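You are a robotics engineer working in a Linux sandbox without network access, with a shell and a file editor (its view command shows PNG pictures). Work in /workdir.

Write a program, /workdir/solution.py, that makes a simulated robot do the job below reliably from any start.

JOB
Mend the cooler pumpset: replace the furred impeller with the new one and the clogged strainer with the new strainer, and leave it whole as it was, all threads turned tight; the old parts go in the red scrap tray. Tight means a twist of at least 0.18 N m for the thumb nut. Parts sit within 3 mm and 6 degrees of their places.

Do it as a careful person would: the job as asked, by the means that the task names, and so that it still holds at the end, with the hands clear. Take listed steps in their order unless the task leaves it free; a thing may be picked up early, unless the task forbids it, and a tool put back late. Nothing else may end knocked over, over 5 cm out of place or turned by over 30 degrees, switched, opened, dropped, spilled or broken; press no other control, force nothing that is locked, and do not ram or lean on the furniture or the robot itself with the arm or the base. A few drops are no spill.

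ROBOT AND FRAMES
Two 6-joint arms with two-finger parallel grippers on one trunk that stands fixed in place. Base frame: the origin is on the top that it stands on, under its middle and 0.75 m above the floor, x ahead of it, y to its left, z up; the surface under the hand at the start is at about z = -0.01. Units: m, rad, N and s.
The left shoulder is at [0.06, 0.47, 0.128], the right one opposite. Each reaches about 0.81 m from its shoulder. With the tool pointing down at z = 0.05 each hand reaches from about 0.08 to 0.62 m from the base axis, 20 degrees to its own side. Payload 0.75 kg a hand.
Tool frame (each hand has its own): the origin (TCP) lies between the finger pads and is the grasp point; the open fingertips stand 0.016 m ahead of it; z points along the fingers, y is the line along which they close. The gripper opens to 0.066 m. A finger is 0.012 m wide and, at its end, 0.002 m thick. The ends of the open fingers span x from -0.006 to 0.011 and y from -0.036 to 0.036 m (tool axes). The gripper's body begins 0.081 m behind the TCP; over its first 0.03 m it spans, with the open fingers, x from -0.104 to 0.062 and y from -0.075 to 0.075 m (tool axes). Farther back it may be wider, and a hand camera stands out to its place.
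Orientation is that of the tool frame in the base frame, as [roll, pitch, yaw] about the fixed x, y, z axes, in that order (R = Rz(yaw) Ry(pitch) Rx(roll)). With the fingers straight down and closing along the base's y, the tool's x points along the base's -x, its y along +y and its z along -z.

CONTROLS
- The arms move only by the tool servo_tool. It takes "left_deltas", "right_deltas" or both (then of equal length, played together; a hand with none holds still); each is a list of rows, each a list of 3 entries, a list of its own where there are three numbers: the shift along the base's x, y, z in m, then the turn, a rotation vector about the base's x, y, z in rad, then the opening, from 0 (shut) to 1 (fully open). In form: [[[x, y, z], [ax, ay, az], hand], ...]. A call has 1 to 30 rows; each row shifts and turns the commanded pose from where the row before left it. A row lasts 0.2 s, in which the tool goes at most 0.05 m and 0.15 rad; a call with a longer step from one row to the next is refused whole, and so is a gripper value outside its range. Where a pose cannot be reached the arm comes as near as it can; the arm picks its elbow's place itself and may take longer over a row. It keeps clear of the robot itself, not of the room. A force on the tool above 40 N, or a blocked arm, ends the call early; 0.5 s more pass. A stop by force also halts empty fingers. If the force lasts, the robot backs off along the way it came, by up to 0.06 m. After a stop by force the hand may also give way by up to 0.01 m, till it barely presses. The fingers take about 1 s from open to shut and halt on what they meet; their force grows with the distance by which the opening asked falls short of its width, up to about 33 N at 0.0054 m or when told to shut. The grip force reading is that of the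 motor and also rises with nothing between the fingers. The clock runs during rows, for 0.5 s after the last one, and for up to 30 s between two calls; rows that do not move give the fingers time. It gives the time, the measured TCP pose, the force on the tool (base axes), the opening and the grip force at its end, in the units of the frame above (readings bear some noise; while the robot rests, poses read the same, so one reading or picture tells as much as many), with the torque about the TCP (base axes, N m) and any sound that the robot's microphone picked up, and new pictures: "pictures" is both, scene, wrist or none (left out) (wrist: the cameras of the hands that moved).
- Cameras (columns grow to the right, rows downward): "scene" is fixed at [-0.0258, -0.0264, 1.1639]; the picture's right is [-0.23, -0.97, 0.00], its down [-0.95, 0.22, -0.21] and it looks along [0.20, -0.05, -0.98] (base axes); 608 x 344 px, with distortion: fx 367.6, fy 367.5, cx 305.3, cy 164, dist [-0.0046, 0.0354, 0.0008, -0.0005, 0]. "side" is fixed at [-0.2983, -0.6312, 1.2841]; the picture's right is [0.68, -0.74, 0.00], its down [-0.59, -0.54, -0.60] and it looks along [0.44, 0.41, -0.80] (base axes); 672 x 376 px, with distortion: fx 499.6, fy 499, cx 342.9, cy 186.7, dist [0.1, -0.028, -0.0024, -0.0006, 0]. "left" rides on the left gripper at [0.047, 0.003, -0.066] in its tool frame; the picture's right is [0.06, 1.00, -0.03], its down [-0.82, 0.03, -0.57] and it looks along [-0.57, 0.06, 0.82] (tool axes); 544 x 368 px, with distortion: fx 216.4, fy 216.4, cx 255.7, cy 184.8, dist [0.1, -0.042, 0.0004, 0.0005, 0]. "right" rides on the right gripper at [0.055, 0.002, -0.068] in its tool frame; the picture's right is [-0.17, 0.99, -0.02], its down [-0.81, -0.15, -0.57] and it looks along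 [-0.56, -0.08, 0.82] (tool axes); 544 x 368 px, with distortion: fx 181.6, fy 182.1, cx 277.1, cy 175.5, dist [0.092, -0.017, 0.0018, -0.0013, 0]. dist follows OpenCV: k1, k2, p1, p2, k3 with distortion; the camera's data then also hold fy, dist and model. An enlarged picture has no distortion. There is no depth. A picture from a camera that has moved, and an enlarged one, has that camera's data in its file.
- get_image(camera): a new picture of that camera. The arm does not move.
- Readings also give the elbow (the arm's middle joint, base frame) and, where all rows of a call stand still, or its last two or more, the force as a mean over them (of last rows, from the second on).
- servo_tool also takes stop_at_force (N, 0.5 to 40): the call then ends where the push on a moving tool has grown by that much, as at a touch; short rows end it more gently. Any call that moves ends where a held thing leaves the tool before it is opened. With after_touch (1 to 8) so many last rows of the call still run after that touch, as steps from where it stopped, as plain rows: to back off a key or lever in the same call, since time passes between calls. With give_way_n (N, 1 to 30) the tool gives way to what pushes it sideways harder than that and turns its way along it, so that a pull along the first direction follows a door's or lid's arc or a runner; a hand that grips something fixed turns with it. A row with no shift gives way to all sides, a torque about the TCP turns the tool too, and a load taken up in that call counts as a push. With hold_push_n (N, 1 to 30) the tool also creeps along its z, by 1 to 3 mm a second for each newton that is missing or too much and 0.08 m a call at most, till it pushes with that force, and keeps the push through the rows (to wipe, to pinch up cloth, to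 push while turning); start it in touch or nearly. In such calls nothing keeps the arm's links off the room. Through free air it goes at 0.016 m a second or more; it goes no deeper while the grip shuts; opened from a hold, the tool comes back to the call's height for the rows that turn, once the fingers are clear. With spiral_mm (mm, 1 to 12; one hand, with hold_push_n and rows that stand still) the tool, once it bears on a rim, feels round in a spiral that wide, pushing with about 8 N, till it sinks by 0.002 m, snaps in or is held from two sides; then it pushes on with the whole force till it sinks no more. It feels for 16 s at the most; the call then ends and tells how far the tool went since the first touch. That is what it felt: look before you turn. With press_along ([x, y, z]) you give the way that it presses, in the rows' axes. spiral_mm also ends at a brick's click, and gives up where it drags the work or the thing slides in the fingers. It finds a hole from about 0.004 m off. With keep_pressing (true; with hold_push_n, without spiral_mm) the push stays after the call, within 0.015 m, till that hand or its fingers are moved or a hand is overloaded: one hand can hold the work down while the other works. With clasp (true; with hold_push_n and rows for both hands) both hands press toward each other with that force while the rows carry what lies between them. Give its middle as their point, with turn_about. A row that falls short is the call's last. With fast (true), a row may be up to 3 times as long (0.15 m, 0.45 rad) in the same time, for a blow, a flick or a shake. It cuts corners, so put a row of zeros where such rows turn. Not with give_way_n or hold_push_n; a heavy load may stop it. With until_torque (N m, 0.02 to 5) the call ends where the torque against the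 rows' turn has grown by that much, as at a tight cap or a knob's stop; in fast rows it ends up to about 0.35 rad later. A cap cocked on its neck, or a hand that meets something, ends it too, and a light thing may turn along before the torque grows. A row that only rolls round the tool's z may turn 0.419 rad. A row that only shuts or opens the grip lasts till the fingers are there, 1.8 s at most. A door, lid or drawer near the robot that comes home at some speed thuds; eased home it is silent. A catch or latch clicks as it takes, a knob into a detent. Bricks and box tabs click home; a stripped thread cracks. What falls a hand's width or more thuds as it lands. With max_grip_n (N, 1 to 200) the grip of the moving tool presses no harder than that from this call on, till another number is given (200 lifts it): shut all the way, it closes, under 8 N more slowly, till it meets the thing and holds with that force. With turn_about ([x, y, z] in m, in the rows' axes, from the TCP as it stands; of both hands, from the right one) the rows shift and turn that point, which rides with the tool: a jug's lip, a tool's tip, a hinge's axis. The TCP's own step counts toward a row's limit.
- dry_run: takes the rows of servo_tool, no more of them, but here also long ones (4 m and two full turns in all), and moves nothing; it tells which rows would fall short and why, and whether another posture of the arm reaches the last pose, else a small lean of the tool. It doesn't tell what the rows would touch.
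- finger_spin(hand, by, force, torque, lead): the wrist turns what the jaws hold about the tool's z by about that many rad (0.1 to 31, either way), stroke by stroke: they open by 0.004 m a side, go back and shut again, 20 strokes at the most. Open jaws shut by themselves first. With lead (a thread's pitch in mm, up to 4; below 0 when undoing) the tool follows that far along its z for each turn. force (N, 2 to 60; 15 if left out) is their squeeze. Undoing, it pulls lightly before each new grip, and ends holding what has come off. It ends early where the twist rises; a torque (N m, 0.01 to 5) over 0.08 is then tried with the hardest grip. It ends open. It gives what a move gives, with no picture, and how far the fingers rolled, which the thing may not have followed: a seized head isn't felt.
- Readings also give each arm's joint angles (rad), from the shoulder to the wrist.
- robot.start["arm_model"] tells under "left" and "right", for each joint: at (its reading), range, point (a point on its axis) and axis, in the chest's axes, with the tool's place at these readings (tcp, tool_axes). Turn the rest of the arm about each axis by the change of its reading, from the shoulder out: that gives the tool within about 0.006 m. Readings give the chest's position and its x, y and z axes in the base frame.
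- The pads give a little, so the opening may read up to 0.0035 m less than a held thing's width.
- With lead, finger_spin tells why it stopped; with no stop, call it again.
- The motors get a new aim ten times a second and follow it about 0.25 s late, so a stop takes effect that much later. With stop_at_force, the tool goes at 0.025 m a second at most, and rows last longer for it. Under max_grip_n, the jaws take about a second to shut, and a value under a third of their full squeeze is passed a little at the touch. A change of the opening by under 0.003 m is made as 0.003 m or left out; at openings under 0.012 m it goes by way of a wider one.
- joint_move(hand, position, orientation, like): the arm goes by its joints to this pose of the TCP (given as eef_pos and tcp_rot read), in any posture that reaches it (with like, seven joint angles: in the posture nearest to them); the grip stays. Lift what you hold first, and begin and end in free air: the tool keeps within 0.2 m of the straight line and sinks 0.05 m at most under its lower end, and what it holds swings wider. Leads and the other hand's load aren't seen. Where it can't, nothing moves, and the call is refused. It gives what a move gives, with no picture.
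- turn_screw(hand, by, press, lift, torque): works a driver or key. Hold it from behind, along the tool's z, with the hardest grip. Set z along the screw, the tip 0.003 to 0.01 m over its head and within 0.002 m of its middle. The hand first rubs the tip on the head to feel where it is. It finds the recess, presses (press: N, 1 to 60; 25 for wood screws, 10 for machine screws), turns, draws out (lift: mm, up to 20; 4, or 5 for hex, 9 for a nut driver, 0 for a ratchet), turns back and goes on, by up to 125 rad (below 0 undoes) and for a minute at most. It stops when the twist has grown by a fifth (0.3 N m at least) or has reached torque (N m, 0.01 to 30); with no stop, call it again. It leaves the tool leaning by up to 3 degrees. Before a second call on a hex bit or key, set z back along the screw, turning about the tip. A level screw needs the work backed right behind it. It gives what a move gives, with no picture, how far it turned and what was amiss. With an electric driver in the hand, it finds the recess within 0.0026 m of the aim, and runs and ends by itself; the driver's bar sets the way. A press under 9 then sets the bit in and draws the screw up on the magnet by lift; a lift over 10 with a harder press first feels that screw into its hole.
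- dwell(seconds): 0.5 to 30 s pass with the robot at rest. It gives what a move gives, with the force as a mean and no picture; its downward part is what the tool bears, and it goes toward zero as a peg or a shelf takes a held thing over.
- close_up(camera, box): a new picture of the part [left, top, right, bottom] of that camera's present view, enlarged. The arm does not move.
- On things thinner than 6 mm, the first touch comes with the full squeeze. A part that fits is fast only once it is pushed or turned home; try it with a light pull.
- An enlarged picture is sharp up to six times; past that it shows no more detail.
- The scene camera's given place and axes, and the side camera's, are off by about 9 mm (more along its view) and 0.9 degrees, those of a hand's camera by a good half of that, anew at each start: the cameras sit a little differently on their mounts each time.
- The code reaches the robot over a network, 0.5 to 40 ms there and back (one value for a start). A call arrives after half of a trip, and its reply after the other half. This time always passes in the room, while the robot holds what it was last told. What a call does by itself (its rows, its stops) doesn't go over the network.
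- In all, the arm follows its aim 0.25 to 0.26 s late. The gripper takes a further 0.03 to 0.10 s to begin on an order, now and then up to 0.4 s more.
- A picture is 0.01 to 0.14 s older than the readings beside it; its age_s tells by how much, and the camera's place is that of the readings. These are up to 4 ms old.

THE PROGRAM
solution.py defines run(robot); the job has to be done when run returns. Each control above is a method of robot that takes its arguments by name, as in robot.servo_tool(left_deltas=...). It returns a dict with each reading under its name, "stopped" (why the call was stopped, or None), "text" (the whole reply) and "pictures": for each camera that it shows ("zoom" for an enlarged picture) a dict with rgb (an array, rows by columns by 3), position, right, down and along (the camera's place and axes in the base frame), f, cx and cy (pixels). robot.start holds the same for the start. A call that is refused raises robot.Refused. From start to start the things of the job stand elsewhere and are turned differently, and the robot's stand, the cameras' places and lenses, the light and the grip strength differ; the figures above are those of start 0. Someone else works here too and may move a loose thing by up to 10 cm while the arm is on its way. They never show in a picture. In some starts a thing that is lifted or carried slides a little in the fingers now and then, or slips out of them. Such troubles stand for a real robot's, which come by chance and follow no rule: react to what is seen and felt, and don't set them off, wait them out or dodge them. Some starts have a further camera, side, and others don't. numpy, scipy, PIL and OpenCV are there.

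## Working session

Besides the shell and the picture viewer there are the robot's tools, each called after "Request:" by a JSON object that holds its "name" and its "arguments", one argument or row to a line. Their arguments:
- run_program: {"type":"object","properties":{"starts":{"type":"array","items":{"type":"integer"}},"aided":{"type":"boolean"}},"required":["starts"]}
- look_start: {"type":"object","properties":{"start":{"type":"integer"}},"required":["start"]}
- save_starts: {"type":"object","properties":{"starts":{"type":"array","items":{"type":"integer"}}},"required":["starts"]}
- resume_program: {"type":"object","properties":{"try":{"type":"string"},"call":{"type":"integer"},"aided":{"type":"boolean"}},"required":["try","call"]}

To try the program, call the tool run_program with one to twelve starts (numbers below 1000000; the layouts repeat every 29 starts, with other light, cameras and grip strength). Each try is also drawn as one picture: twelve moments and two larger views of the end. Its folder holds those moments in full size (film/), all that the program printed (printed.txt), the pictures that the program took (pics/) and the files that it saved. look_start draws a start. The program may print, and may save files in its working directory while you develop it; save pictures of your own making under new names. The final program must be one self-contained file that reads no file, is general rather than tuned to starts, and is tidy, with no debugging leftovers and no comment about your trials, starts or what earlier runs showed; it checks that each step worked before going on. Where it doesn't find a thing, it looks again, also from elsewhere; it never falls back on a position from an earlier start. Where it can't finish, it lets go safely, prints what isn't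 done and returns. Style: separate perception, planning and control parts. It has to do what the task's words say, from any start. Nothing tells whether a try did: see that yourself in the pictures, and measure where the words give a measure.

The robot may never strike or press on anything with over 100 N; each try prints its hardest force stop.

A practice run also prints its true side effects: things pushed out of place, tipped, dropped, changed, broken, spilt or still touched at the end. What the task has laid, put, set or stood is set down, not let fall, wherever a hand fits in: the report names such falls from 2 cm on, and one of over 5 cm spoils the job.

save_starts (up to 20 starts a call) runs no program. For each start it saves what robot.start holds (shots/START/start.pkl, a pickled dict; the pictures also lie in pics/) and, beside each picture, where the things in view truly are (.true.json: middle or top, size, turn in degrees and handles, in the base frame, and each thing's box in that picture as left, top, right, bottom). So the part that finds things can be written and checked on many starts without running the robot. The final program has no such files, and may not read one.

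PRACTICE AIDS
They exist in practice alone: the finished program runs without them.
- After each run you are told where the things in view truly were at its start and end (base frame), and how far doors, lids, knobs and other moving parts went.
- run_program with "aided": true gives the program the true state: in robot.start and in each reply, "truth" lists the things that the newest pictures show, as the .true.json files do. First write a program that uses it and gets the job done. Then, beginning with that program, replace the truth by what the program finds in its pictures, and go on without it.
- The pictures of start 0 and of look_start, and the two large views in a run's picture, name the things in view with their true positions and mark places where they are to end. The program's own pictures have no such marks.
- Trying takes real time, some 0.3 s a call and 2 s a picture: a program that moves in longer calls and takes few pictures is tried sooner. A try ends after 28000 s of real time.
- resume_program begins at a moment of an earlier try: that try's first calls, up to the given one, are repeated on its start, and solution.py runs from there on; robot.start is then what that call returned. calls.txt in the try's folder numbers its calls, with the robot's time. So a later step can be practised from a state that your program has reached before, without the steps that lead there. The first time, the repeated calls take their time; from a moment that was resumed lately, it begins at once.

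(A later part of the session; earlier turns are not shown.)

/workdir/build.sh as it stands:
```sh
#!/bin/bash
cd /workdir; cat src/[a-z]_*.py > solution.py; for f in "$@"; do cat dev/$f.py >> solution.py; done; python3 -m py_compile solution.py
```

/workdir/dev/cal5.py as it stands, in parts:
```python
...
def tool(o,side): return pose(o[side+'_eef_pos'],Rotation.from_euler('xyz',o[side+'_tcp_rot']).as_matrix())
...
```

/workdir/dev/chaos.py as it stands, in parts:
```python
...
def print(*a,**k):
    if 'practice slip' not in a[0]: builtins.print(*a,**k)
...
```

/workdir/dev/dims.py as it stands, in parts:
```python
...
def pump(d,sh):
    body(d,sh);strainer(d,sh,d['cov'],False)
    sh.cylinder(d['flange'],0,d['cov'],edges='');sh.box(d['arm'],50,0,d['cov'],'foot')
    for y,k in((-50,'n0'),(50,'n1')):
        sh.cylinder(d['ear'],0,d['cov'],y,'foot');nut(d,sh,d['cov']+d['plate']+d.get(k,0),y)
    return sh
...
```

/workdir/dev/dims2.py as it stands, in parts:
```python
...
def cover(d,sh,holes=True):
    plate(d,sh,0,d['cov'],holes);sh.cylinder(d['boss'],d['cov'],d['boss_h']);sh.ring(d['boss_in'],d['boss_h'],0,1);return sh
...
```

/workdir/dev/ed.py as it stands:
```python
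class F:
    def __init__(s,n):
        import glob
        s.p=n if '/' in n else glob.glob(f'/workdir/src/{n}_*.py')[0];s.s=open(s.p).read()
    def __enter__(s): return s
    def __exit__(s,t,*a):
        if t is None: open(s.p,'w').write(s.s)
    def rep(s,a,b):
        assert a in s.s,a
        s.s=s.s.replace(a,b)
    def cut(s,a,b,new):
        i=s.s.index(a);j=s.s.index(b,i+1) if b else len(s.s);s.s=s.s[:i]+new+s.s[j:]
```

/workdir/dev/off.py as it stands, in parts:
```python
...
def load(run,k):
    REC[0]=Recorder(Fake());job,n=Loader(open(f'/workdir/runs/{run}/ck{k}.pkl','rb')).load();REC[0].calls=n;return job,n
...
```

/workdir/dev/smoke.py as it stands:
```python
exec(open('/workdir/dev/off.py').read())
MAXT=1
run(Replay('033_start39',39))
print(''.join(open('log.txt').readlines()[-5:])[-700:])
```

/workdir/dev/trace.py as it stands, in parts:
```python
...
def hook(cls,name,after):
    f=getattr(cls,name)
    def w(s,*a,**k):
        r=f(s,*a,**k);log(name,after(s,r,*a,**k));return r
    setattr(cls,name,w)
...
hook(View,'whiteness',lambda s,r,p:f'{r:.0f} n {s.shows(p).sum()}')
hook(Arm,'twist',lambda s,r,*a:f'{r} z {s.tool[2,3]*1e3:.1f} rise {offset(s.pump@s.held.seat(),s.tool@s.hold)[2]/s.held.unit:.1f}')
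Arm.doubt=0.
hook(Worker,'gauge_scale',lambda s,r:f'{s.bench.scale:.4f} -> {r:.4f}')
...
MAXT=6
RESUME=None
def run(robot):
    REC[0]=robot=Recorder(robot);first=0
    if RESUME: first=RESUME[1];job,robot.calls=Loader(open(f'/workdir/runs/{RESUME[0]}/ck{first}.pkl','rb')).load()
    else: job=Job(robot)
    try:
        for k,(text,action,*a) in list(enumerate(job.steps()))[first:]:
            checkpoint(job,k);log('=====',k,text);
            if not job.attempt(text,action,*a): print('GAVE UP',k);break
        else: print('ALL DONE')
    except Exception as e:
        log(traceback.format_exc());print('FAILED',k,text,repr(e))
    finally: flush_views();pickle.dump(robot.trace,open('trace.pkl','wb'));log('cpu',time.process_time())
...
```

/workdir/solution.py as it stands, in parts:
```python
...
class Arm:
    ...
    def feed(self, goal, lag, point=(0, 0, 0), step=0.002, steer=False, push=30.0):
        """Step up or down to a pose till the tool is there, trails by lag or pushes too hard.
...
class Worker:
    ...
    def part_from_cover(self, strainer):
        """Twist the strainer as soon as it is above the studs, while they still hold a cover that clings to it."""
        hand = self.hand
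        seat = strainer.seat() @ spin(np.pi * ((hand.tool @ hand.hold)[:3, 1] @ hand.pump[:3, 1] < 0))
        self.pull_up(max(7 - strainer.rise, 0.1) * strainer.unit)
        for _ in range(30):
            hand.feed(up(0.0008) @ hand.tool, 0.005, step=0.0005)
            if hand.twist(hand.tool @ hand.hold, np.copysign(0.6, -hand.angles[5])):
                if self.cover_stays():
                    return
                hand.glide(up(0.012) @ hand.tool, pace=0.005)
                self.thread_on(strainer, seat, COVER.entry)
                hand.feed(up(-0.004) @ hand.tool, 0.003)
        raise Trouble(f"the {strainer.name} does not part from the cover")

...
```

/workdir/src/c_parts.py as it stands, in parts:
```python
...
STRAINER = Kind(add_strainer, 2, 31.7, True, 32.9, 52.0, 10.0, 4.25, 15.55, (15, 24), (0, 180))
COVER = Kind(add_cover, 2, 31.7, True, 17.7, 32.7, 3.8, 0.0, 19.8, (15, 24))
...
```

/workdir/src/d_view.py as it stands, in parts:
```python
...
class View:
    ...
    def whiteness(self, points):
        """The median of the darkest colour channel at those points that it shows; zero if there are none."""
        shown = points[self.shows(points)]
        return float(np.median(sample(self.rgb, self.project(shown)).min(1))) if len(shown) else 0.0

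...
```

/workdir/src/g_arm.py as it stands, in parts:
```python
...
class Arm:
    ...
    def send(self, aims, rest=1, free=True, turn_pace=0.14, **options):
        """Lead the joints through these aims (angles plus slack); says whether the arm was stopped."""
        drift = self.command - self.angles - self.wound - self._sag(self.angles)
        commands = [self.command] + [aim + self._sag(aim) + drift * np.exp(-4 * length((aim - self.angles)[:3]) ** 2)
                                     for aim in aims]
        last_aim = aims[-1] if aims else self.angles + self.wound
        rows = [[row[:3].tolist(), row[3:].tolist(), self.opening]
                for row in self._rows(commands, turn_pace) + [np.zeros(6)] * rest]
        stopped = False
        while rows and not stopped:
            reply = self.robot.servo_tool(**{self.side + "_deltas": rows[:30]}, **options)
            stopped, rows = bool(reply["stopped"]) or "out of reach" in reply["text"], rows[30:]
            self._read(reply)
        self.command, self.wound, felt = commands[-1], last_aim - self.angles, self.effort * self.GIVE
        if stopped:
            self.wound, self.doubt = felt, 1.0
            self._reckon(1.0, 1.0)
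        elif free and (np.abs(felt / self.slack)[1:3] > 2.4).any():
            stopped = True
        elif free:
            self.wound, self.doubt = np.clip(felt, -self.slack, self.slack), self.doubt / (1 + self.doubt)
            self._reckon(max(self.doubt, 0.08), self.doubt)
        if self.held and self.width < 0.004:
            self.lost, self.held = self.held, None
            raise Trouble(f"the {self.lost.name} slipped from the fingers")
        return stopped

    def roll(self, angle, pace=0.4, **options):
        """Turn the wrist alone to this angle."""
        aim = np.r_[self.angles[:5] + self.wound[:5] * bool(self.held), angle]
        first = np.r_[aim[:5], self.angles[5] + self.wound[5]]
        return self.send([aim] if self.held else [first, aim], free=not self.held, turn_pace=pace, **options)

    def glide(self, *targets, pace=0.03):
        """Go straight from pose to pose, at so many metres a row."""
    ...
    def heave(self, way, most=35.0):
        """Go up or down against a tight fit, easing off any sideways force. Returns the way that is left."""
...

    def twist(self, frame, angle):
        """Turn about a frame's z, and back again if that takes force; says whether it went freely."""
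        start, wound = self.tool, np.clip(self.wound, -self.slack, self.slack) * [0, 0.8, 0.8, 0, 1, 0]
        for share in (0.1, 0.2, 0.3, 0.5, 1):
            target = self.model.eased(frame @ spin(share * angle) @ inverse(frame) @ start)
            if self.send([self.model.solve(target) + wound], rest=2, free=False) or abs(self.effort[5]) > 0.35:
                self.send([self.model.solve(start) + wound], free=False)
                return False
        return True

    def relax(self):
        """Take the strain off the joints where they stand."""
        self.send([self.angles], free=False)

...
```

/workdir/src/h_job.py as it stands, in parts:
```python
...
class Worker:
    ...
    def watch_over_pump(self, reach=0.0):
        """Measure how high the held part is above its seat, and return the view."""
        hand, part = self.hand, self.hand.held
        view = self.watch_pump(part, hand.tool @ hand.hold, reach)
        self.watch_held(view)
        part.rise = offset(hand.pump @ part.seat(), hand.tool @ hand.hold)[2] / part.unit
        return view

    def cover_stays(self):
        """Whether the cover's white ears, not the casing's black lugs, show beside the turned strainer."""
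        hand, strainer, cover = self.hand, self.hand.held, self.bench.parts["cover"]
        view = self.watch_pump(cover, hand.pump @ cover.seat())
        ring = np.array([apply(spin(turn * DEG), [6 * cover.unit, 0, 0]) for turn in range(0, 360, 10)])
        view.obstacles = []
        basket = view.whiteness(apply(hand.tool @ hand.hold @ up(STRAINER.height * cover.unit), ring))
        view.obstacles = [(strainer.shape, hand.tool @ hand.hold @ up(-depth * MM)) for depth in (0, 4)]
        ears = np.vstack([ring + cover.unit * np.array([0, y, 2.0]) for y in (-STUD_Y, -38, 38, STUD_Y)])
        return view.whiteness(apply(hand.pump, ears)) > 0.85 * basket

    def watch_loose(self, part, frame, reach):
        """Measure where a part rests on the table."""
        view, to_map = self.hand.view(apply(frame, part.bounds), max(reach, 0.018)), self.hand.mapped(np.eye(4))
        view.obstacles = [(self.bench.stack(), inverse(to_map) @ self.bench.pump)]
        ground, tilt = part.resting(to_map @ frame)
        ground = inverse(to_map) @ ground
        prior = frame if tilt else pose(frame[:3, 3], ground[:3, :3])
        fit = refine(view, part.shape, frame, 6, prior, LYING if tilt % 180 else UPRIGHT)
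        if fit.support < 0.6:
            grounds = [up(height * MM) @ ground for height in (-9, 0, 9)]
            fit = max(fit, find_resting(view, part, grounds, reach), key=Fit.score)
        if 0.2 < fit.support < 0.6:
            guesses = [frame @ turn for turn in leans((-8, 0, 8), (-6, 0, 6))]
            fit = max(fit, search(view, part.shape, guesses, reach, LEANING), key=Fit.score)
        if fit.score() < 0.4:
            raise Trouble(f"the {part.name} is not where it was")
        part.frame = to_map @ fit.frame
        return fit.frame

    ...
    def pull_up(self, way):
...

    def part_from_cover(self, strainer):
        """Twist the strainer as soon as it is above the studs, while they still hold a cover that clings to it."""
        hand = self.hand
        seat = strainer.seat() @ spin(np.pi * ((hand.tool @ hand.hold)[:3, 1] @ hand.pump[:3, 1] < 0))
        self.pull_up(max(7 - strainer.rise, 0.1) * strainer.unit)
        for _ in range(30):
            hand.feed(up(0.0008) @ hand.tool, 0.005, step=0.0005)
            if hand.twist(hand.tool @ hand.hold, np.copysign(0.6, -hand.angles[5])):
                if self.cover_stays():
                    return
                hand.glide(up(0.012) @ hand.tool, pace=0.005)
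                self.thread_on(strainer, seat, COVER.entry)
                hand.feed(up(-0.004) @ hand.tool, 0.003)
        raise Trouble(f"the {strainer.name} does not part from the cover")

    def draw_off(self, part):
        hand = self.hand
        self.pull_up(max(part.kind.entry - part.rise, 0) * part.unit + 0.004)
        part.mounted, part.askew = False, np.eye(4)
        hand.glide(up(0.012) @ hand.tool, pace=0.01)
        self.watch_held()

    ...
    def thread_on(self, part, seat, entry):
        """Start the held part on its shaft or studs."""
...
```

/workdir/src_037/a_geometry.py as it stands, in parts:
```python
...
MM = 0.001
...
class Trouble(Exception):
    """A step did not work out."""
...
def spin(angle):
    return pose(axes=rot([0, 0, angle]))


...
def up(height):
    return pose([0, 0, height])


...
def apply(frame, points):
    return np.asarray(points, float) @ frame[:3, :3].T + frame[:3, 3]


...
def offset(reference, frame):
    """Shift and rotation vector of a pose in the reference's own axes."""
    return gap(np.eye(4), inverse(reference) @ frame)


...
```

Request:
{"name": "run_program", "arguments": {
  "starts": [8,95,22,23,14,72,19,15]
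}}

```text
start 8: the program ran to its end; ended at 1465 s after 1164 calls; force stops 3, the hardest at 40 N; side effects: none; picture: runs/042_start8/film.png
truly, at the start (base frame, m): new impeller middle [0.428, -0.045, 0.007], turned -128.0 degrees; pump cover middle [0.311, 0.053, 0.125], turned -83.0 degrees; new strainer middle [0.395, -0.255, 0.009], turned 138.0 degrees; thumb nut middle [0.305, 0.101, 0.148], turned 45.0 degrees; thumb nut middle [0.317, 0.004, 0.148], turned -55.0 degrees; clogged strainer middle [0.311, 0.053, 0.137], turned -83.0 degrees; red scrap tray top [0.246, 0.404, -0.003], turned -88.0 degrees; red scrap tray middle [0.246, 0.404, 0.007], turned -88.0 degrees; peg block middle [0.258, -0.34, 0.013], turned -94.0 degrees; cooler pumpset leaflet middle [0.64, -0.101, 0.136], turned -80.0 degrees
truly, at the end (base frame, m): new impeller middle [0.311, 0.052, 0.115], turned 156.0 degrees; pump cover middle [0.31, 0.052, 0.125], turned -83.0 degrees; new strainer middle [0.312, 0.053, 0.137], turned -83.0 degrees; thumb nut middle [0.305, 0.101, 0.147], turned 117.0 degrees; thumb nut middle [0.317, 0.004, 0.147], turned -47.0 degrees; furred impeller middle [0.218, 0.445, 0.011], turned 139.0 degrees; clogged strainer middle [0.256, 0.389, 0.013], turned 57.0 degrees; red scrap tray top [0.246, 0.404, -0.003], turned -88.0 degrees; red scrap tray middle [0.246, 0.404, 0.007], turned -88.0 degrees; peg block middle [0.258, -0.34, 0.013], turned -94.0 degrees
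ALL DONE

start 95: the program ran to its end; ended at 1431 s after 1095 calls; force stops 0; side effects: none; picture: runs/042_start95/film.png
truly, at the start (base frame, m): new impeller middle [0.428, -0.045, 0.007], turned -128.0 degrees; pump cover middle [0.311, 0.053, 0.125], turned -83.0 degrees; new strainer middle [0.395, -0.255, 0.009], turned 138.0 degrees; thumb nut middle [0.305, 0.101, 0.148], turned 45.0 degrees; thumb nut middle [0.317, 0.004, 0.148], turned -55.0 degrees; clogged strainer middle [0.311, 0.053, 0.137], turned -83.0 degrees; red scrap tray top [0.246, 0.404, -0.003], turned -88.0 degrees; red scrap tray middle [0.246, 0.404, 0.007], turned -88.0 degrees; peg block middle [0.258, -0.34, 0.013], turned -94.0 degrees; cooler pumpset leaflet middle [0.64, -0.101, 0.136], turned -80.0 degrees
truly, at the end (base frame, m): new impeller middle [0.311, 0.052, 0.115], turned 158.0 degrees; pump cover middle [0.311, 0.054, 0.125], turned -83.0 degrees; new strainer middle [0.312, 0.052, 0.137], turned -83.0 degrees; thumb nut middle [0.305, 0.101, 0.147], turned -8.0 degrees; thumb nut middle [0.317, 0.004, 0.147], turned 14.0 degrees; furred impeller middle [0.221, 0.444, 0.011], turned 93.0 degrees; clogged strainer middle [0.258, 0.381, 0.013], turned -125.0 degrees; red scrap tray top [0.246, 0.403, -0.003], turned -88.0 degrees; red scrap tray middle [0.246, 0.403, 0.007], turned -88.0 degrees; peg block middle [0.258, -0.34, 0.013], turned -94.0 degrees
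ALL DONE

start 22: the program ran to its end; ended at 1379 s after 1022 calls; force stops 0; side effects: none; picture: runs/042_start22/film.png
truly, at the start (base frame, m): new impeller middle [0.329, -0.211, 0.014], turned -61.0 degrees; pump cover middle [0.349, 0.027, 0.134], turned -91.0 degrees; new strainer middle [0.214, 0.08, 0.016], turned -111.0 degrees; thumb nut middle [0.35, 0.077, 0.156], turned -91.0 degrees; thumb nut middle [0.348, -0.022, 0.157], turned 28.0 degrees; clogged strainer middle [0.349, 0.027, 0.146], turned -91.0 degrees; red scrap tray top [0.425, 0.309, 0.004], turned -116.0 degrees; peg block middle [0.361, -0.351, 0.012], turned -69.0 degrees; red scrap tray middle [0.425, 0.309, 0.016], turned -116.0 degrees; cooler pumpset leaflet middle [0.577, -0.36, 0.134], turned -94.0 degrees
truly, at the end (base frame, m): new impeller middle [0.349, 0.028, 0.123], turned -34.0 degrees; pump cover middle [0.35, 0.027, 0.134], turned -91.0 degrees; new strainer middle [0.35, 0.027, 0.146], turned -91.0 degrees; thumb nut middle [0.35, 0.077, 0.156], turned -173.0 degrees; thumb nut middle [0.348, -0.022, 0.156], turned 7.0 degrees; furred impeller middle [0.48, 0.326, 0.019], turned 111.0 degrees; clogged strainer middle [0.405, 0.302, 0.02], turned -79.0 degrees; red scrap tray top [0.425, 0.309, 0.004], turned -116.0 degrees; peg block middle [0.361, -0.351, 0.012], turned -69.0 degrees; red scrap tray middle [0.425, 0.309, 0.016], turned -116.0 degrees; cooler pumpset leaflet middle [0.577, -0.36, 0.134], turned -94.0 degrees
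Trying to put the right nut on: the right nut is not where it was.
ALL DONE

start 23: the program ran to its end; ended at 1872 s after 1435 calls; force stops 0; side effects: none; picture: runs/042_start23/film.png
truly, at the start (base frame, m): new impeller middle [0.345, -0.25, 0.013], turned -32.0 degrees; pump cover middle [0.35, 0.02, 0.132], turned -91.0 degrees; new strainer middle [0.165, 0.048, 0.015], turned 62.0 degrees; thumb nut middle [0.351, 0.069, 0.154], turned -91.0 degrees; thumb nut middle [0.349, -0.028, 0.155], turned -110.0 degrees; clogged strainer middle [0.35, 0.02, 0.144], turned -91.0 degrees; red scrap tray top [0.388, 0.251, 0.002], turned -97.0 degrees; red scrap tray middle [0.388, 0.251, 0.013], turned -97.0 degrees; peg block middle [0.253, -0.359, 0.011], turned -92.0 degrees
truly, at the end (base frame, m): new impeller middle [0.35, 0.02, 0.121], turned 149.0 degrees; pump cover middle [0.35, 0.02, 0.132], turned -91.0 degrees; new strainer middle [0.35, 0.021, 0.144], turned -91.0 degrees; thumb nut middle [0.351, 0.069, 0.154], turned 8.0 degrees; thumb nut middle [0.349, -0.028, 0.154], turned -80.0 degrees; furred impeller middle [0.372, 0.298, 0.017], turned -53.0 degrees; clogged strainer middle [0.404, 0.233, 0.019], turned 47.0 degrees; red scrap tray top [0.389, 0.251, 0.002], turned -97.0 degrees; peg block middle [0.253, -0.359, 0.011], turned -92.0 degrees; red scrap tray middle [0.389, 0.251, 0.013], turned -97.0 degrees
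Trying to scrap the clogged strainer: the clogged strainer does not part from the cover.
Trying to scrap the clogged strainer: the clogged strainer is not seen on the pump.
Trying to turn the right nut tight: the right arm was stopped on its way.
ALL DONE

start 14: the program ran to its end; ended at 1598 s after 1316 calls; force stops 0; side effects: none; picture: runs/042_start14/film.png
truly, at the start (base frame, m): new impeller middle [0.243, -0.177, 0.013], turned 111.0 degrees; pump cover middle [0.329, -0.075, 0.137], turned -90.0 degrees; new strainer middle [0.383, -0.244, 0.015], turned 79.0 degrees; thumb nut middle [0.329, -0.024, 0.162], turned 115.0 degrees; thumb nut middle [0.33, -0.126, 0.162], turned 145.0 degrees; clogged strainer middle [0.329, -0.075, 0.15], turned -90.0 degrees; red scrap tray top [0.196, 0.243, 0.001], turned -116.0 degrees; red scrap tray middle [0.196, 0.243, 0.012], turned -116.0 degrees; peg block middle [0.285, -0.493, 0.019], turned -84.0 degrees; cooler pumpset leaflet middle [0.661, -0.284, 0.13], turned -89.0 degrees
truly, at the end (base frame, m): new impeller middle [0.329, -0.075, 0.126], turned -90.0 degrees; pump cover middle [0.329, -0.074, 0.137], turned -90.0 degrees; new strainer middle [0.329, -0.075, 0.15], turned -90.0 degrees; thumb nut middle [0.329, -0.024, 0.16], turned 155.0 degrees; thumb nut middle [0.33, -0.126, 0.16], turned -45.0 degrees; furred impeller middle [0.208, 0.192, 0.017], turned -163.0 degrees; clogged strainer middle [0.192, 0.263, 0.019], turned 26.0 degrees; red scrap tray top [0.196, 0.242, 0.001], turned -116.0 degrees; peg block middle [0.285, -0.493, 0.019], turned -84.0 degrees; red scrap tray middle [0.196, 0.242, 0.012], turned -116.0 degrees
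Trying to scrap the clogged strainer: the clogged strainer does not part from the cover.
ALL DONE

start 72: the program ran to its end; ended at 1300 s after 965 calls; force stops 0; side effects: none; picture: runs/042_start72/film.png
truly, at the start (base frame, m): new impeller middle [0.243, -0.177, 0.013], turned 111.0 degrees; pump cover middle [0.329, -0.075, 0.137], turned -90.0 degrees; new strainer middle [0.383, -0.244, 0.015], turned 79.0 degrees; thumb nut middle [0.329, -0.024, 0.162], turned 115.0 degrees; thumb nut middle [0.33, -0.126, 0.162], turned 145.0 degrees; clogged strainer middle [0.329, -0.075, 0.15], turned -90.0 degrees; red scrap tray top [0.196, 0.243, 0.001], turned -116.0 degrees; red scrap tray middle [0.196, 0.243, 0.012], turned -116.0 degrees; peg block middle [0.285, -0.493, 0.019], turned -84.0 degrees
truly, at the end (base frame, m): new impeller middle [0.33, -0.075, 0.126], turned -27.0 degrees; pump cover middle [0.33, -0.075, 0.137], turned -90.0 degrees; new strainer middle [0.33, -0.076, 0.15], turned 90.0 degrees; thumb nut middle [0.329, -0.024, 0.16], turned 143.0 degrees; thumb nut middle [0.33, -0.126, 0.16], turned -57.0 degrees; furred impeller middle [0.183, 0.298, 0.017], turned 114.0 degrees; clogged strainer middle [0.195, 0.226, 0.019], turned -156.0 degrees; red scrap tray top [0.196, 0.242, 0.001], turned -116.0 degrees; peg block middle [0.285, -0.493, 0.019], turned -84.0 degrees; red scrap tray middle [0.196, 0.242, 0.012], turned -116.0 degrees
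Trying to fit the new impeller: the new impeller is not where it was.
ALL DONE

start 19: the program ran to its end; ended at 1527 s after 1200 calls; force stops 1, the hardest at 46 N; side effects: none; picture: runs/042_start19/film.png
truly, at the start (base frame, m): new impeller middle [0.068, -0.185, 0.01], turned -27.0 degrees; pump cover middle [0.303, -0.053, 0.139], turned -89.0 degrees; new strainer middle [0.348, -0.222, 0.012], turned -41.0 degrees; thumb nut middle [0.303, 0.0, 0.164], turned 178.0 degrees; thumb nut middle [0.304, -0.106, 0.162], turned -89.0 degrees; clogged strainer middle [0.303, -0.053, 0.152], turned -89.0 degrees; red scrap tray top [0.18, 0.223, -0.002], turned -92.0 degrees; red scrap tray middle [0.18, 0.223, 0.009], turned -92.0 degrees; cooler pumpset leaflet middle [0.594, -0.267, 0.137], turned -96.0 degrees; peg block middle [0.291, -0.459, 0.007], turned -115.0 degrees
truly, at the end (base frame, m): new impeller middle [0.303, -0.053, 0.127], turned 90.0 degrees; pump cover middle [0.304, -0.052, 0.139], turned -89.0 degrees; new strainer middle [0.303, -0.052, 0.152], turned 91.0 degrees; thumb nut middle [0.303, 0.0, 0.162], turned 70.0 degrees; thumb nut middle [0.304, -0.106, 0.162], turned -118.0 degrees; furred impeller middle [0.152, 0.278, 0.014], turned 176.0 degrees; clogged strainer middle [0.189, 0.207, 0.016], turned -132.0 degrees; red scrap tray top [0.18, 0.223, -0.002], turned -92.0 degrees; peg block middle [0.291, -0.459, 0.007], turned -115.0 degrees; red scrap tray middle [0.18, 0.223, 0.009], turned -92.0 degrees; cooler pumpset leaflet middle [0.594, -0.267, 0.137], turned -96.0 degrees
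Trying to scrap the clogged strainer: the clogged strainer slipped from the fingers.
Trying to fit the new strainer: the right arm was stopped on its way.
ALL DONE

start 15: the program ran to its end; ended at 1403 s after 1091 calls; force stops 0; side effects: none; picture: runs/042_start15/film.png
truly, at the start (base frame, m): new impeller middle [0.188, -0.169, 0.016], turned 122.0 degrees; pump cover middle [0.332, -0.049, 0.151], turned -97.0 degrees; new strainer middle [0.363, -0.294, 0.018], turned 31.0 degrees; thumb nut middle [0.339, 0.006, 0.176], turned 0.0 degrees; thumb nut middle [0.326, -0.104, 0.177], turned 88.0 degrees; clogged strainer middle [0.332, -0.049, 0.164], turned -97.0 degrees; red scrap tray top [0.422, 0.28, 0.003], turned -103.0 degrees; red scrap tray middle [0.422, 0.28, 0.015], turned -103.0 degrees; cooler pumpset leaflet middle [0.622, -0.284, 0.128], turned -102.0 degrees; peg block middle [0.196, -0.414, 0.013], turned -66.0 degrees
truly, at the end (base frame, m): new impeller middle [0.332, -0.049, 0.138], turned -162.0 degrees; pump cover middle [0.332, -0.048, 0.151], turned -97.0 degrees; new strainer middle [0.333, -0.048, 0.164], turned 83.0 degrees; thumb nut middle [0.339, 0.006, 0.175], turned -26.0 degrees; thumb nut middle [0.326, -0.104, 0.175], turned 173.0 degrees; furred impeller middle [0.405, 0.336, 0.02], turned 31.0 degrees; clogged strainer middle [0.433, 0.26, 0.022], turned -140.0 degrees; red scrap tray top [0.422, 0.28, 0.003], turned -103.0 degrees; peg block middle [0.196, -0.414, 0.013], turned -66.0 degrees; red scrap tray middle [0.422, 0.28, 0.015], turned -103.0 degrees
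ALL DONE
```

```bash
cd /workdir; cp -r src src_042; for r in runs/042_*; do echo "== $r"; grep -h 'twist True\|twist False\|whiteness\|!!' $r/log.txt | tr -s ' ' | sed 's/twist //; s/servo_tool//; s/whiteness/W/; s/ z [0-9.]*//' | cut -c1-150 | awk '/!!/{print "\n" $0; next} {sub(/ [0-9]+\]/,"]"); printf "%s ", $0}'; echo; done
```

```text
== runs/042_start14
[236] False rise 8.4 [241] False rise 9.5 [245] False rise 11.9 [250] False rise 13.0 [256] False rise 14.9 [264] True rise 17.9 [265] W 75 n 36 [265] W 44 n 72 [299] False rise 14.7 [302] False rise 16.9 [307] False rise 18.8 [313] True rise 20.3 [314] W 73 n 36 [314] W 44 n 72 [337] False rise 12.0 [341] False rise 14.2 [347] False rise 16.5 [353] True rise 15.4 [354] W 70 n 36 [354] W 40 n 68 [406] False rise 10.4 [417] False rise 9.9 [425] False rise 11.7 [435] False rise 13.0 [443] False rise 13.5 [450] False rise 13.5 [459] False rise 13.2 [468] False rise 13.0 [477] False rise 12.8 [489] False rise 14.6 [498] False rise 15.3 [511] False rise 14.8 [523] False rise 16.2 [534] False rise 17.9 [542] False rise 17.7 [554] False rise 18.9 
[554 654] !! TROUBLE the clogged strainer does not part from the cover ['scrap', 'move', 'carry_out', 'take_off', 'part_from_cover']
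[588] False rise 9.4 [595] False rise 10.6 [600] False rise 11.7 [604] False rise 12.8 [607] False rise 13.6 [611] False rise 15.1 [615] False rise 16.3 [622] True rise 19.7 [623] W 69 n 36 [623] W 106 n 98 
== runs/042_start15
[288] False rise 10.6 [291] False rise 11.8 [294] False rise 12.8 [299] False rise 14.5 [309] True rise 15.7 [310] W 83 n 36 [310] W 128 n 58 
== runs/042_start19
[274] False rise -0.0 [278] False rise 2.1 [282] False rise 2.6 [287] False rise 3.9 [297] False rise -0.1 [305] False rise 0.9 [315] False rise -0.2 [321] False rise 0.8 [324] False rise 2.0 [334] False rise 0.2 [337] False rise -0.1 [341] False rise -0.2 [348] False rise 1.3 [354] False rise 1.3 [359] False rise 0.4 [371] False rise 4.6 [382] False rise 2.4 [394] False rise 2.0 [406] False rise 4.1 [416] False rise 5.4 [422] False rise 9.0 [432] False rise 11.8 
[441 572] !!  ['stopped in row 3 (left hand): the held thing left the tool; the commanded pose is now the measured one']

[441 572] !! TROUBLE the clogged strainer slipped from the fingers ['carry_out', 'take_off', 'part_from_cover', 'twist', 'send']

[735 966] !!  ['stopped in row 3 (right hand): the force on the tool passed its limit at 46 N (the readings are from after the stop); the commanded po

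[735 966] !! TROUBLE the right arm was stopped on its way ['move', 'carry_out', 'pick_up', 'settle', 'glide']

== runs/042_start22
[282] False rise 11.0 [288] True rise 18.5 [289] W 81 n 36 [289] W 142 n 76 
[583 789] !! TROUBLE the right nut is not where it was ['move', 'carry_out', 'pick_up', 'approach', 'watch_loose']

== runs/042_start23
[319] False rise 8.1 [330] False rise 7.0 [344] False rise 8.9 [356] False rise 9.0 [364] False rise 9.2 [376] False rise 10.0 [390] False rise 10.5 [403] False rise 10.7 [415] False rise 12.1 [428] False rise 12.8 [442] False rise 11.2 [451] False rise 4.1 [461] False rise 2.8 [474] False rise 3.3 [486] False rise 3.2 [494] False rise 3.8 [505] False rise 4.0 [518] False rise 4.9 [530] False rise 4.8 [543] False rise 5.6 [556] False rise 6.1 [569] False rise 6.9 [582] False rise 8.0 [596] False rise 8.7 [607] False rise 8.5 [620] False rise 9.6 [632] False rise 11.0 [635] False rise 11.8 [638] False rise 13.1 [651] False rise 13.5 
[651 799] !! TROUBLE the clogged strainer does not part from the cover ['scrap', 'move', 'carry_out', 'take_off', 'part_from_cover']

[664 824] !! TROUBLE the clogged strainer is not seen on the pump ['move', 'carry_out', 'take_off', 'go_over', 'watch_mounted']

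[1159 1499] !! TROUBLE the right arm was stopped on its way ['fasten_nut', 'screw_down', 'grip_nut', 'settle', 'glide']

== runs/042_start72
[239] False rise 9.8 [246] False rise 11.6 [252] False rise 14.7 [263] True rise 16.3 [264] W 79 n 36 [264] W 117 n 62 
[485 682] !! TROUBLE the new impeller is not where it was ['move', 'carry_out', 'pick_up', 'approach', 'watch_loose']

== runs/042_start8
[328] False rise 7.4 [336] False rise 9.6 [339] False rise 10.8 [343] False rise 13.3 [349] True rise 15.7 [350] W 69 n 36 [350] W 125 n 98 
[458 622] !!  ['stopped in row 3 (left hand): the force on the tool passed its limit at 40 N (the readings are from after the stop); the commanded pos

[533 719] !!  ['stopped in row 3 (right hand): the force on the tool passed its limit at 40 N (the readings are from after the stop); the commanded po

[843 1069] !!  ['stopped in row 3 (left hand): the force on the tool passed its limit at 40 N (the readings are from after the stop); the commanded po

== runs/042_start95
[309] False rise 11.4 [316] False rise 13.0 [325] False rise 14.0 [339] True rise 14.4 [340] W 66 n 36 [340] W 114 n 58 
```

```bash
cd /workdir && PYTHONPATH=dev python3 - <<'E'
from ed import F
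with F('g') as f:
    f.cut('    def twist(self','    def relax(self','''    def wiggle(self, angle):
        """Turn the wrist by this much to either side, or as far as it goes lightly, and back."""
        start = self.angles[5]
        for sign in (1, -1):
            for share in (0.15, 0.3, 0.5, 0.75, 1):
                if self.roll(start + sign * share * angle, rest=2) or abs(self.effort[5]) > 0.3:
                    break
        self.roll(start, pace=0.1)

''')
with F('h') as f:
    f.cut('    def cover_stays(self','    def watch_loose(self','''    def cover_stays(self):
        """Whether the cover's white ears, not the casing's black lugs, show under the lifted strainer."""
        hand, strainer, view = self.hand, self.hand.held, self.watch_over_pump()
        frame, patch = hand.tool @ hand.hold, np.array(list(product(range(-7, 8), range(-12, 13), [0])))
        view.obstacles = []
        basket = view.whiteness(apply(frame, (patch + [0, 0, STRAINER.height]) * strainer.unit))
        view.obstacles = [(strainer.shape, frame @ up(-depth * MM)) for depth in (0, 4)]
        ears = np.vstack([patch + [0, y, 2] for y in (-45, 45)])
        return view.whiteness(apply(hand.pump, ears * strainer.unit)) > basket

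''')
    f.cut('    def part_from_cover(self','    def draw_off(self','''    def part_from_cover(self, strainer):
        """Lift the strainer. If the cover clings to it, twist it at the height where the studs hold only the cover."""
        hand = self.hand
        seat = strainer.seat() @ spin(np.pi * ((hand.tool @ hand.hold)[:3, 1] @ hand.pump[:3, 1] < 0))
        self.pull_up(max(12 - strainer.rise, 0.1) * strainer.unit)
        for _ in range(24):
            if self.cover_stays():
                return
            if strainer.rise > COVER.entry:
                hand.glide(up(0.012) @ hand.tool, pace=0.005)
                self.thread_on(strainer, seat, COVER.entry)
            else:
                hand.heave(0.0015)
            hand.wiggle(0.25)
        raise Trouble(f"the {strainer.name} does not part from the cover")

''')
with F('/workdir/dev/trace.py') as f:
    f.cut("hook(Arm,'twist'","Arm.doubt=0.","""hook(Arm,'wiggle',lambda s,r,*a:f'z {s.tool[2,3]*1e3:.1f} rise {offset(s.pump@s.held.seat(),s.tool@s.hold)[2]/s.held.unit:.1f}')
def tz(n): return [t for t in REC[0].truth if n in str(t.get('name'))]
hook(Worker,'cover_stays',lambda s,r:f'{r} rise {s.hand.held.rise:.1f} true '+' '.join(str({k:v for k,v in t.items() if k in('middle','turn','turn_deg','turned')}) for t in tz('cover')+tz('clogged')))
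""")
    f.rep("[first:]:","[first:STOP]:");f.rep("RESUME=None\n","RESUME=None\nSTOP=99\n")
E
python3 - <<'E'
import json,glob
print(json.load(open(glob.glob('/workdir/shots/0/pics/*scene.true.json')[0])))
E
grep -n "truth" /workdir/dev/*.py | cut -c1-200 | head
```

```text
{'time_s': 0.0, 'things': [{'name': 'new impeller', 'centre': [0.13, -0.067, 0.005], 'size': [0.047, 0.044, 0.03], 'yaw': 19.0, 'tilt': 0, 'foot_top_z': [-0.01, 0.02], 'box': [299, 184, 314, 199]}, {'name': 'pump cover', 'centre': [0.289, -0.012, 0.128], 'size': [0.121, 0.061, 0.017], 'yaw': -96.0, 'tilt': 0, 'foot_top_z': [0.119, 0.137]}, {'name': 'new strainer', 'centre': [0.333, -0.266, 0.007], 'size': [0.121, 0.061, 0.034], 'yaw': 109.0, 'tilt': 0, 'foot_top_z': [-0.01, 0.024], 'box': [334, 110, 365, 132]}, {'name': 'thumb nut', 'centre': [0.294, 0.038, 0.15], 'size': [0.025, 0.025, 0.047], 'yaw': -96.0, 'tilt': 0, 'foot_top_z': [0.127, 0.174], 'box': [254, 132, 263, 142]}, {'name': 'thumb nut', 'centre': [0.284, -0.062, 0.153], 'size': [0.025, 0.025, 0.047], 'yaw': 13.0, 'tilt': 0, 'foot_top_z': [0.129, 0.176], 'box': [289, 127, 297, 138]}, {'name': 'clogged strainer', 'centre': [0.289, -0.012, 0.14], 'size': [0.121, 0.061, 0.034], 'yaw': -96.0, 'tilt': 0, 'foot_top_z': [0.123, 0.157], 'box': [256, 127, 297, 149]}, {'name': 'red scrap tray', 'top': [0.348, 0.278, -0.005], 'size': [0.184, 0.144], 'yaw': -93.0}, {'name': 'cooler pumpset leaflet', 'centre': [0.596, -0.303, 0.122], 'size': [0.418, 0.192, 0.264], 'yaw': -96.0, 'tilt': 0, 'foot_top_z': [-0.01, 0.254], 'box': [275, -16, 417, 81]}, {'name': 'red scrap tray', 'centre': [0.348, 0.278, 0.006], 'size': [0.195, 0.154, 0.032], 'yaw': -93.0, 'tilt': 0, 'foot_top_z': [-0.01, 0.022], 'box': [156, 128, 222, 178]}, {'name': 'peg block', 'centre':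 [0.186, -0.381, 0.012], 'size': [0.107, 0.043, 0.025], 'yaw': -91.0, 'tilt': 90, 'foot_top_z': [-0.01, 0.033], 'box': [379, 147, 414, 161]}]}
/workdir/dev/cal1.py:6:    T={t['name']:t for t in S['truth'] if 'centre' in t};sc=T['pump cover']['size'][0]/.1204
/workdir/dev/cal1.py:7:    nuts=sorted([t for t in S['truth'] if t['name']=='thumb nut'],key=lambda t:t['centre'][1])
/workdir/dev/cal7.py:7:    T={t['name']:t for t in S['truth'] if 'centre' in t};sc=T['pump cover']['size'][0]/.1204;t=T['new impeller'];print(s,sc,np.array(t['size'])/sc*1e3)
/workdir/dev/cal7.py:39:    T={t['name']:t for t in S['truth'] if 'centre' in t};sc=T['pump cover']['size'][0]/.1204;t=T['pump cover']
/workdir/dev/cal7.py:40:    nuts=sorted([t for t in S['truth'] if t['name']=='thumb nut'],key=lambda t:t['centre'][1]);print([n['foot_top_z'] for n in nuts],t['foot_top_z'])
/workdir/dev/cal8.py:7:    T={t['name']:t for t in S['truth'] if 'centre' in t};sc=T['pump cover']['size'][0]/.1204;t=T['new impeller'];print(s,sc,np.array(t['size'])/sc*1e3)
/workdir/dev/debug.py:13:    def __init__(s,robot,calls=0): s.robot=robot;s.start=robot.start;s.Refused=robot.Refused;s.calls=calls;s.truth=robot.start.get('truth',[]);s.trace=[];s.t=0
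/workdir/dev/debug.py:18:            if r.get('pictures'): s.pic=list(r['pictures'].values())[0];s.truth=r.get('truth',[])
/workdir/dev/debug.py:19:            s.trace.append((s.calls,name,k,{a:b for a,b in r.items() if a not in('pictures','truth')}))
/workdir/dev/exp2.py:7:        st=w.cover_stays();T={t['name']:t for t in REC[0].truth if 'centre' in t};S,C=T['clogged strainer'],T.get('pump cover')
```

```bash
cd /workdir && PYTHONPATH=dev python3 - <<'E'
from ed import F
with F('h') as f:
    f.rep("hand.heave(0.0015)","hand.feed(up(0.0008) @ hand.tool, 0.005, step=0.0005)")
with F('/workdir/dev/trace.py') as f:
    f.rep("str({k:v for k,v in t.items() if k in('middle','turn','turn_deg','turned')})","str((t['foot_top_z'][0],t['yaw'],t['tilt']))")
E
./build.sh debug trace && sed -i 's/^STOP=99/STOP=4/' solution.py && python3 -W ignore dev/smoke.py | tail -3
```

```text
[52 109] cpu 42.766511067
```

Request:
{"name": "run_program", "arguments": {
  "starts": [8,95,22,23,14,72,19,18],
  "aided": true
}}

```text
start 8: the program ran to its end; ended at 521 s after 374 calls; force stops 0; side effects: none; picture: runs/043_start8/film.png
truly, at the start (base frame, m): new impeller middle [0.428, -0.045, 0.007], turned -128.0 degrees; pump cover middle [0.311, 0.053, 0.125], turned -83.0 degrees; new strainer middle [0.395, -0.255, 0.009], turned 138.0 degrees; thumb nut middle [0.305, 0.101, 0.148], turned 45.0 degrees; thumb nut middle [0.317, 0.004, 0.148], turned -55.0 degrees; clogged strainer middle [0.311, 0.053, 0.137], turned -83.0 degrees; red scrap tray top [0.246, 0.404, -0.003], turned -88.0 degrees; red scrap tray middle [0.246, 0.404, 0.007], turned -88.0 degrees; peg block middle [0.258, -0.34, 0.013], turned -94.0 degrees; cooler pumpset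 leaflet middle [0.64, -0.101, 0.136], turned -80.0 degrees
truly, at the end (base frame, m): new impeller middle [0.428, -0.045, 0.007], turned -128.0 degrees; pump cover middle [0.311, 0.052, 0.125], turned -83.0 degrees; new strainer middle [0.395, -0.255, 0.009], turned 138.0 degrees; thumb nut middle [0.213, 0.214, 0.015], turned -98.0 degrees; thumb nut middle [0.133, 0.115, 0.015], turned -100.0 degrees; furred impeller middle [0.311, 0.053, 0.115], turned -83.0 degrees; clogged strainer middle [0.256, 0.385, 0.013], turned 56.0 degrees; red scrap tray top [0.246, 0.404, -0.003], turned -88.0 degrees; red scrap tray middle [0.246, 0.404, 0.007], turned -88.0 degrees; peg block middle [0.258, -0.34, 0.013], turned -94.0 degrees
ALL DONE

start 95: the program ran to its end; ended at 507 s after 356 calls; force stops 0; side effects: none; picture: runs/043_start95/film.png
truly, at the start (base frame, m): new impeller middle [0.428, -0.045, 0.007], turned -128.0 degrees; pump cover middle [0.311, 0.053, 0.125], turned -83.0 degrees; new strainer middle [0.395, -0.255, 0.009], turned 138.0 degrees; thumb nut middle [0.305, 0.101, 0.148], turned 45.0 degrees; thumb nut middle [0.317, 0.004, 0.148], turned -55.0 degrees; clogged strainer middle [0.311, 0.053, 0.137], turned -83.0 degrees; red scrap tray top [0.246, 0.404, -0.003], turned -88.0 degrees; red scrap tray middle [0.246, 0.404, 0.007], turned -88.0 degrees; peg block middle [0.258, -0.34, 0.013], turned -94.0 degrees; cooler pumpset leaflet middle [0.64, -0.101, 0.136], turned -80.0 degrees
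truly, at the end (base frame, m): new impeller middle [0.428, -0.045, 0.007], turned -128.0 degrees; pump cover middle [0.311, 0.053, 0.125], turned -83.0 degrees; new strainer middle [0.395, -0.255, 0.009], turned 138.0 degrees; thumb nut middle [0.382, 0.229, 0.015], turned -141.0 degrees; thumb nut middle [0.131, 0.114, 0.015], turned -106.0 degrees; furred impeller middle [0.311, 0.053, 0.115], turned -83.0 degrees; clogged strainer middle [0.258, 0.382, 0.013], turned -125.0 degrees; red scrap tray top [0.246, 0.404, -0.003], turned -88.0 degrees; red scrap tray middle [0.246, 0.404, 0.007], turned -88.0 degrees; peg block middle [0.258, -0.34, 0.013], turned -94.0 degrees
ALL DONE

start 22: the program ran to its end; ended at 458 s after 314 calls; force stops 0; side effects: none; picture: runs/043_start22/film.png
truly, at the start (base frame, m): new impeller middle [0.329, -0.211, 0.014], turned -61.0 degrees; pump cover middle [0.349, 0.027, 0.134], turned -91.0 degrees; new strainer middle [0.214, 0.08, 0.016], turned -111.0 degrees; thumb nut middle [0.35, 0.077, 0.156], turned -91.0 degrees; thumb nut middle [0.348, -0.022, 0.157], turned 28.0 degrees; clogged strainer middle [0.349, 0.027, 0.146], turned -91.0 degrees; red scrap tray top [0.425, 0.309, 0.004], turned -116.0 degrees; peg block middle [0.361, -0.351, 0.012], turned -69.0 degrees; red scrap tray middle [0.425, 0.309, 0.016], turned -116.0 degrees; cooler pumpset leaflet middle [0.577, -0.36, 0.134], turned -94.0 degrees
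truly, at the end (base frame, m): new impeller middle [0.329, -0.211, 0.014], turned -61.0 degrees; pump cover middle [0.349, 0.028, 0.134], turned -91.0 degrees; new strainer middle [0.214, 0.08, 0.016], turned -111.0 degrees; thumb nut middle [0.219, 0.214, 0.022], turned -174.0 degrees; thumb nut middle [0.251, -0.131, 0.022], turned 175.0 degrees; furred impeller middle [0.349, 0.027, 0.123], turned -91.0 degrees; clogged strainer middle [0.407, 0.302, 0.02], turned -79.0 degrees; red scrap tray top [0.425, 0.309, 0.004], turned -116.0 degrees; peg block middle [0.361, -0.351, 0.012], turned -69.0 degrees; red scrap tray middle [0.425, 0.309, 0.016], turned -116.0 degrees; cooler pumpset leaflet middle [0.577, -0.36, 0.134], turned -94.0 degrees
ALL DONE

start 23: the program ran to its end; ended at 514 s after 351 calls; force stops 0; side effects: none; picture: runs/043_start23/film.png
truly, at the start (base frame, m): new impeller middle [0.345, -0.25, 0.013], turned -32.0 degrees; pump cover middle [0.35, 0.02, 0.132], turned -91.0 degrees; new strainer middle [0.165, 0.048, 0.015], turned 62.0 degrees; thumb nut middle [0.351, 0.069, 0.154], turned -91.0 degrees; thumb nut middle [0.349, -0.028, 0.155], turned -110.0 degrees; clogged strainer middle [0.35, 0.02, 0.144], turned -91.0 degrees; red scrap tray top [0.388, 0.251, 0.002], turned -97.0 degrees; red scrap tray middle [0.388, 0.251, 0.013], turned -97.0 degrees; peg block middle [0.253, -0.359, 0.011], turned -92.0 degrees
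truly, at the end (base frame, m): new impeller middle [0.345, -0.25, 0.013], turned -32.0 degrees; pump cover middle [0.35, 0.02, 0.132], turned -91.0 degrees; new strainer middle [0.165, 0.048, 0.015], turned 62.0 degrees; thumb nut middle [0.205, 0.183, 0.021], turned 81.0 degrees; thumb nut middle [0.383, -0.162, 0.021], turned 80.0 degrees; furred impeller middle [0.35, 0.02, 0.121], turned -91.0 degrees; clogged strainer middle [0.373, 0.235, 0.019], turned 120.0 degrees; red scrap tray top [0.388, 0.251, 0.002], turned -97.0 degrees; peg block middle [0.253, -0.359, 0.011], turned -92.0 degrees; red scrap tray middle [0.388, 0.251, 0.013], turned -97.0 degrees
ALL DONE

start 14: the program ran to its end; ended at 433 s after 305 calls; force stops 0; side effects: none; picture: runs/043_start14/film.png
truly, at the start (base frame, m): new impeller middle [0.243, -0.177, 0.013], turned 111.0 degrees; pump cover middle [0.329, -0.075, 0.137], turned -90.0 degrees; new strainer middle [0.383, -0.244, 0.015], turned 79.0 degrees; thumb nut middle [0.329, -0.024, 0.162], turned 115.0 degrees; thumb nut middle [0.33, -0.126, 0.162], turned 145.0 degrees; clogged strainer middle [0.329, -0.075, 0.15], turned -90.0 degrees; red scrap tray top [0.196, 0.243, 0.001], turned -116.0 degrees; red scrap tray middle [0.196, 0.243, 0.012], turned -116.0 degrees; peg block middle [0.285, -0.493, 0.019], turned -84.0 degrees; cooler pumpset leaflet middle [0.661, -0.284, 0.13], turned -89.0 degrees
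truly, at the end (base frame, m): new impeller middle [0.243, -0.177, 0.013], turned 111.0 degrees; pump cover middle [0.329, -0.076, 0.137], turned -90.0 degrees; new strainer middle [0.383, -0.244, 0.015], turned 79.0 degrees; thumb nut middle [0.176, 0.016, 0.021], turned 39.0 degrees; thumb nut middle [0.275, -0.283, 0.021], turned 20.0 degrees; furred impeller middle [0.329, -0.075, 0.126], turned -90.0 degrees; clogged strainer middle [0.197, 0.266, 0.019], turned 31.0 degrees; red scrap tray top [0.196, 0.242, 0.001], turned -116.0 degrees; peg block middle [0.285, -0.493, 0.019], turned -84.0 degrees; red scrap tray middle [0.196, 0.242, 0.012], turned -116.0 degrees
ALL DONE

start 72: the program ran to its end; ended at 421 s after 289 calls; force stops 0; side effects: none; picture: runs/043_start72/film.png
truly, at the start (base frame, m): new impeller middle [0.243, -0.177, 0.013], turned 111.0 degrees; pump cover middle [0.329, -0.075, 0.137], turned -90.0 degrees; new strainer middle [0.383, -0.244, 0.015], turned 79.0 degrees; thumb nut middle [0.329, -0.024, 0.162], turned 115.0 degrees; thumb nut middle [0.33, -0.126, 0.162], turned 145.0 degrees; clogged strainer middle [0.329, -0.075, 0.15], turned -90.0 degrees; red scrap tray top [0.196, 0.243, 0.001], turned -116.0 degrees; red scrap tray middle [0.196, 0.243, 0.012], turned -116.0 degrees; peg block middle [0.285, -0.493, 0.019], turned -84.0 degrees
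truly, at the end (base frame, m): new impeller middle [0.243, -0.177, 0.013], turned 111.0 degrees; pump cover middle [0.329, -0.075, 0.137], turned -90.0 degrees; new strainer middle [0.383, -0.244, 0.015], turned 79.0 degrees; thumb nut middle [0.176, 0.014, 0.021], turned 91.0 degrees; thumb nut middle [0.272, -0.284, 0.021], turned 29.0 degrees; furred impeller middle [0.329, -0.075, 0.126], turned -90.0 degrees; clogged strainer middle [0.193, 0.222, 0.019], turned -156.0 degrees; red scrap tray top [0.196, 0.242, 0.001], turned -116.0 degrees; peg block middle [0.285, -0.493, 0.019], turned -84.0 degrees; red scrap tray middle [0.196, 0.242, 0.012], turned -116.0 degrees
ALL DONE

start 19: the simulator could not run this start; take another

start 18: the program ran to its end; ended at 492 s after 338 calls; force stops 0; side effects: none; picture: runs/043_start18/film.png
truly, at the start (base frame, m): new impeller middle [0.449, -0.284, 0.007], turned 168.0 degrees; pump cover middle [0.309, -0.078, 0.132], turned -88.0 degrees; new strainer middle [0.372, -0.346, 0.009], turned -97.0 degrees; thumb nut middle [0.307, -0.027, 0.156], turned -179.0 degrees; thumb nut middle [0.311, -0.13, 0.156], turned 74.0 degrees; clogged strainer middle [0.309, -0.078, 0.145], turned -88.0 degrees; red scrap tray top [0.24, 0.26, -0.004], turned -118.0 degrees; peg block middle [0.233, -0.43, 0.004], turned -95.0 degrees; red scrap tray middle [0.24, 0.26, 0.007], turned -118.0 degrees; cooler pumpset leaflet middle [0.635, -0.299, 0.117], turned -95.0 degrees
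truly, at the end (base frame, m): new impeller middle [0.449, -0.284, 0.007], turned 168.0 degrees; pump cover middle [0.309, -0.078, 0.132], turned -88.0 degrees; new strainer middle [0.372, -0.346, 0.009], turned -97.0 degrees; thumb nut middle [0.123, -0.12, 0.015], turned 11.0 degrees; thumb nut middle [0.273, -0.262, 0.015], turned -101.0 degrees; furred impeller middle [0.309, -0.078, 0.121], turned -88.0 degrees; clogged strainer middle [0.22, 0.252, 0.013], turned 99.0 degrees; red scrap tray top [0.24, 0.26, -0.004], turned -118.0 degrees; peg block middle [0.233, -0.43, 0.004], turned -95.0 degrees; red scrap tray middle [0.24, 0.26, 0.007], turned -118.0 degrees
ALL DONE
```

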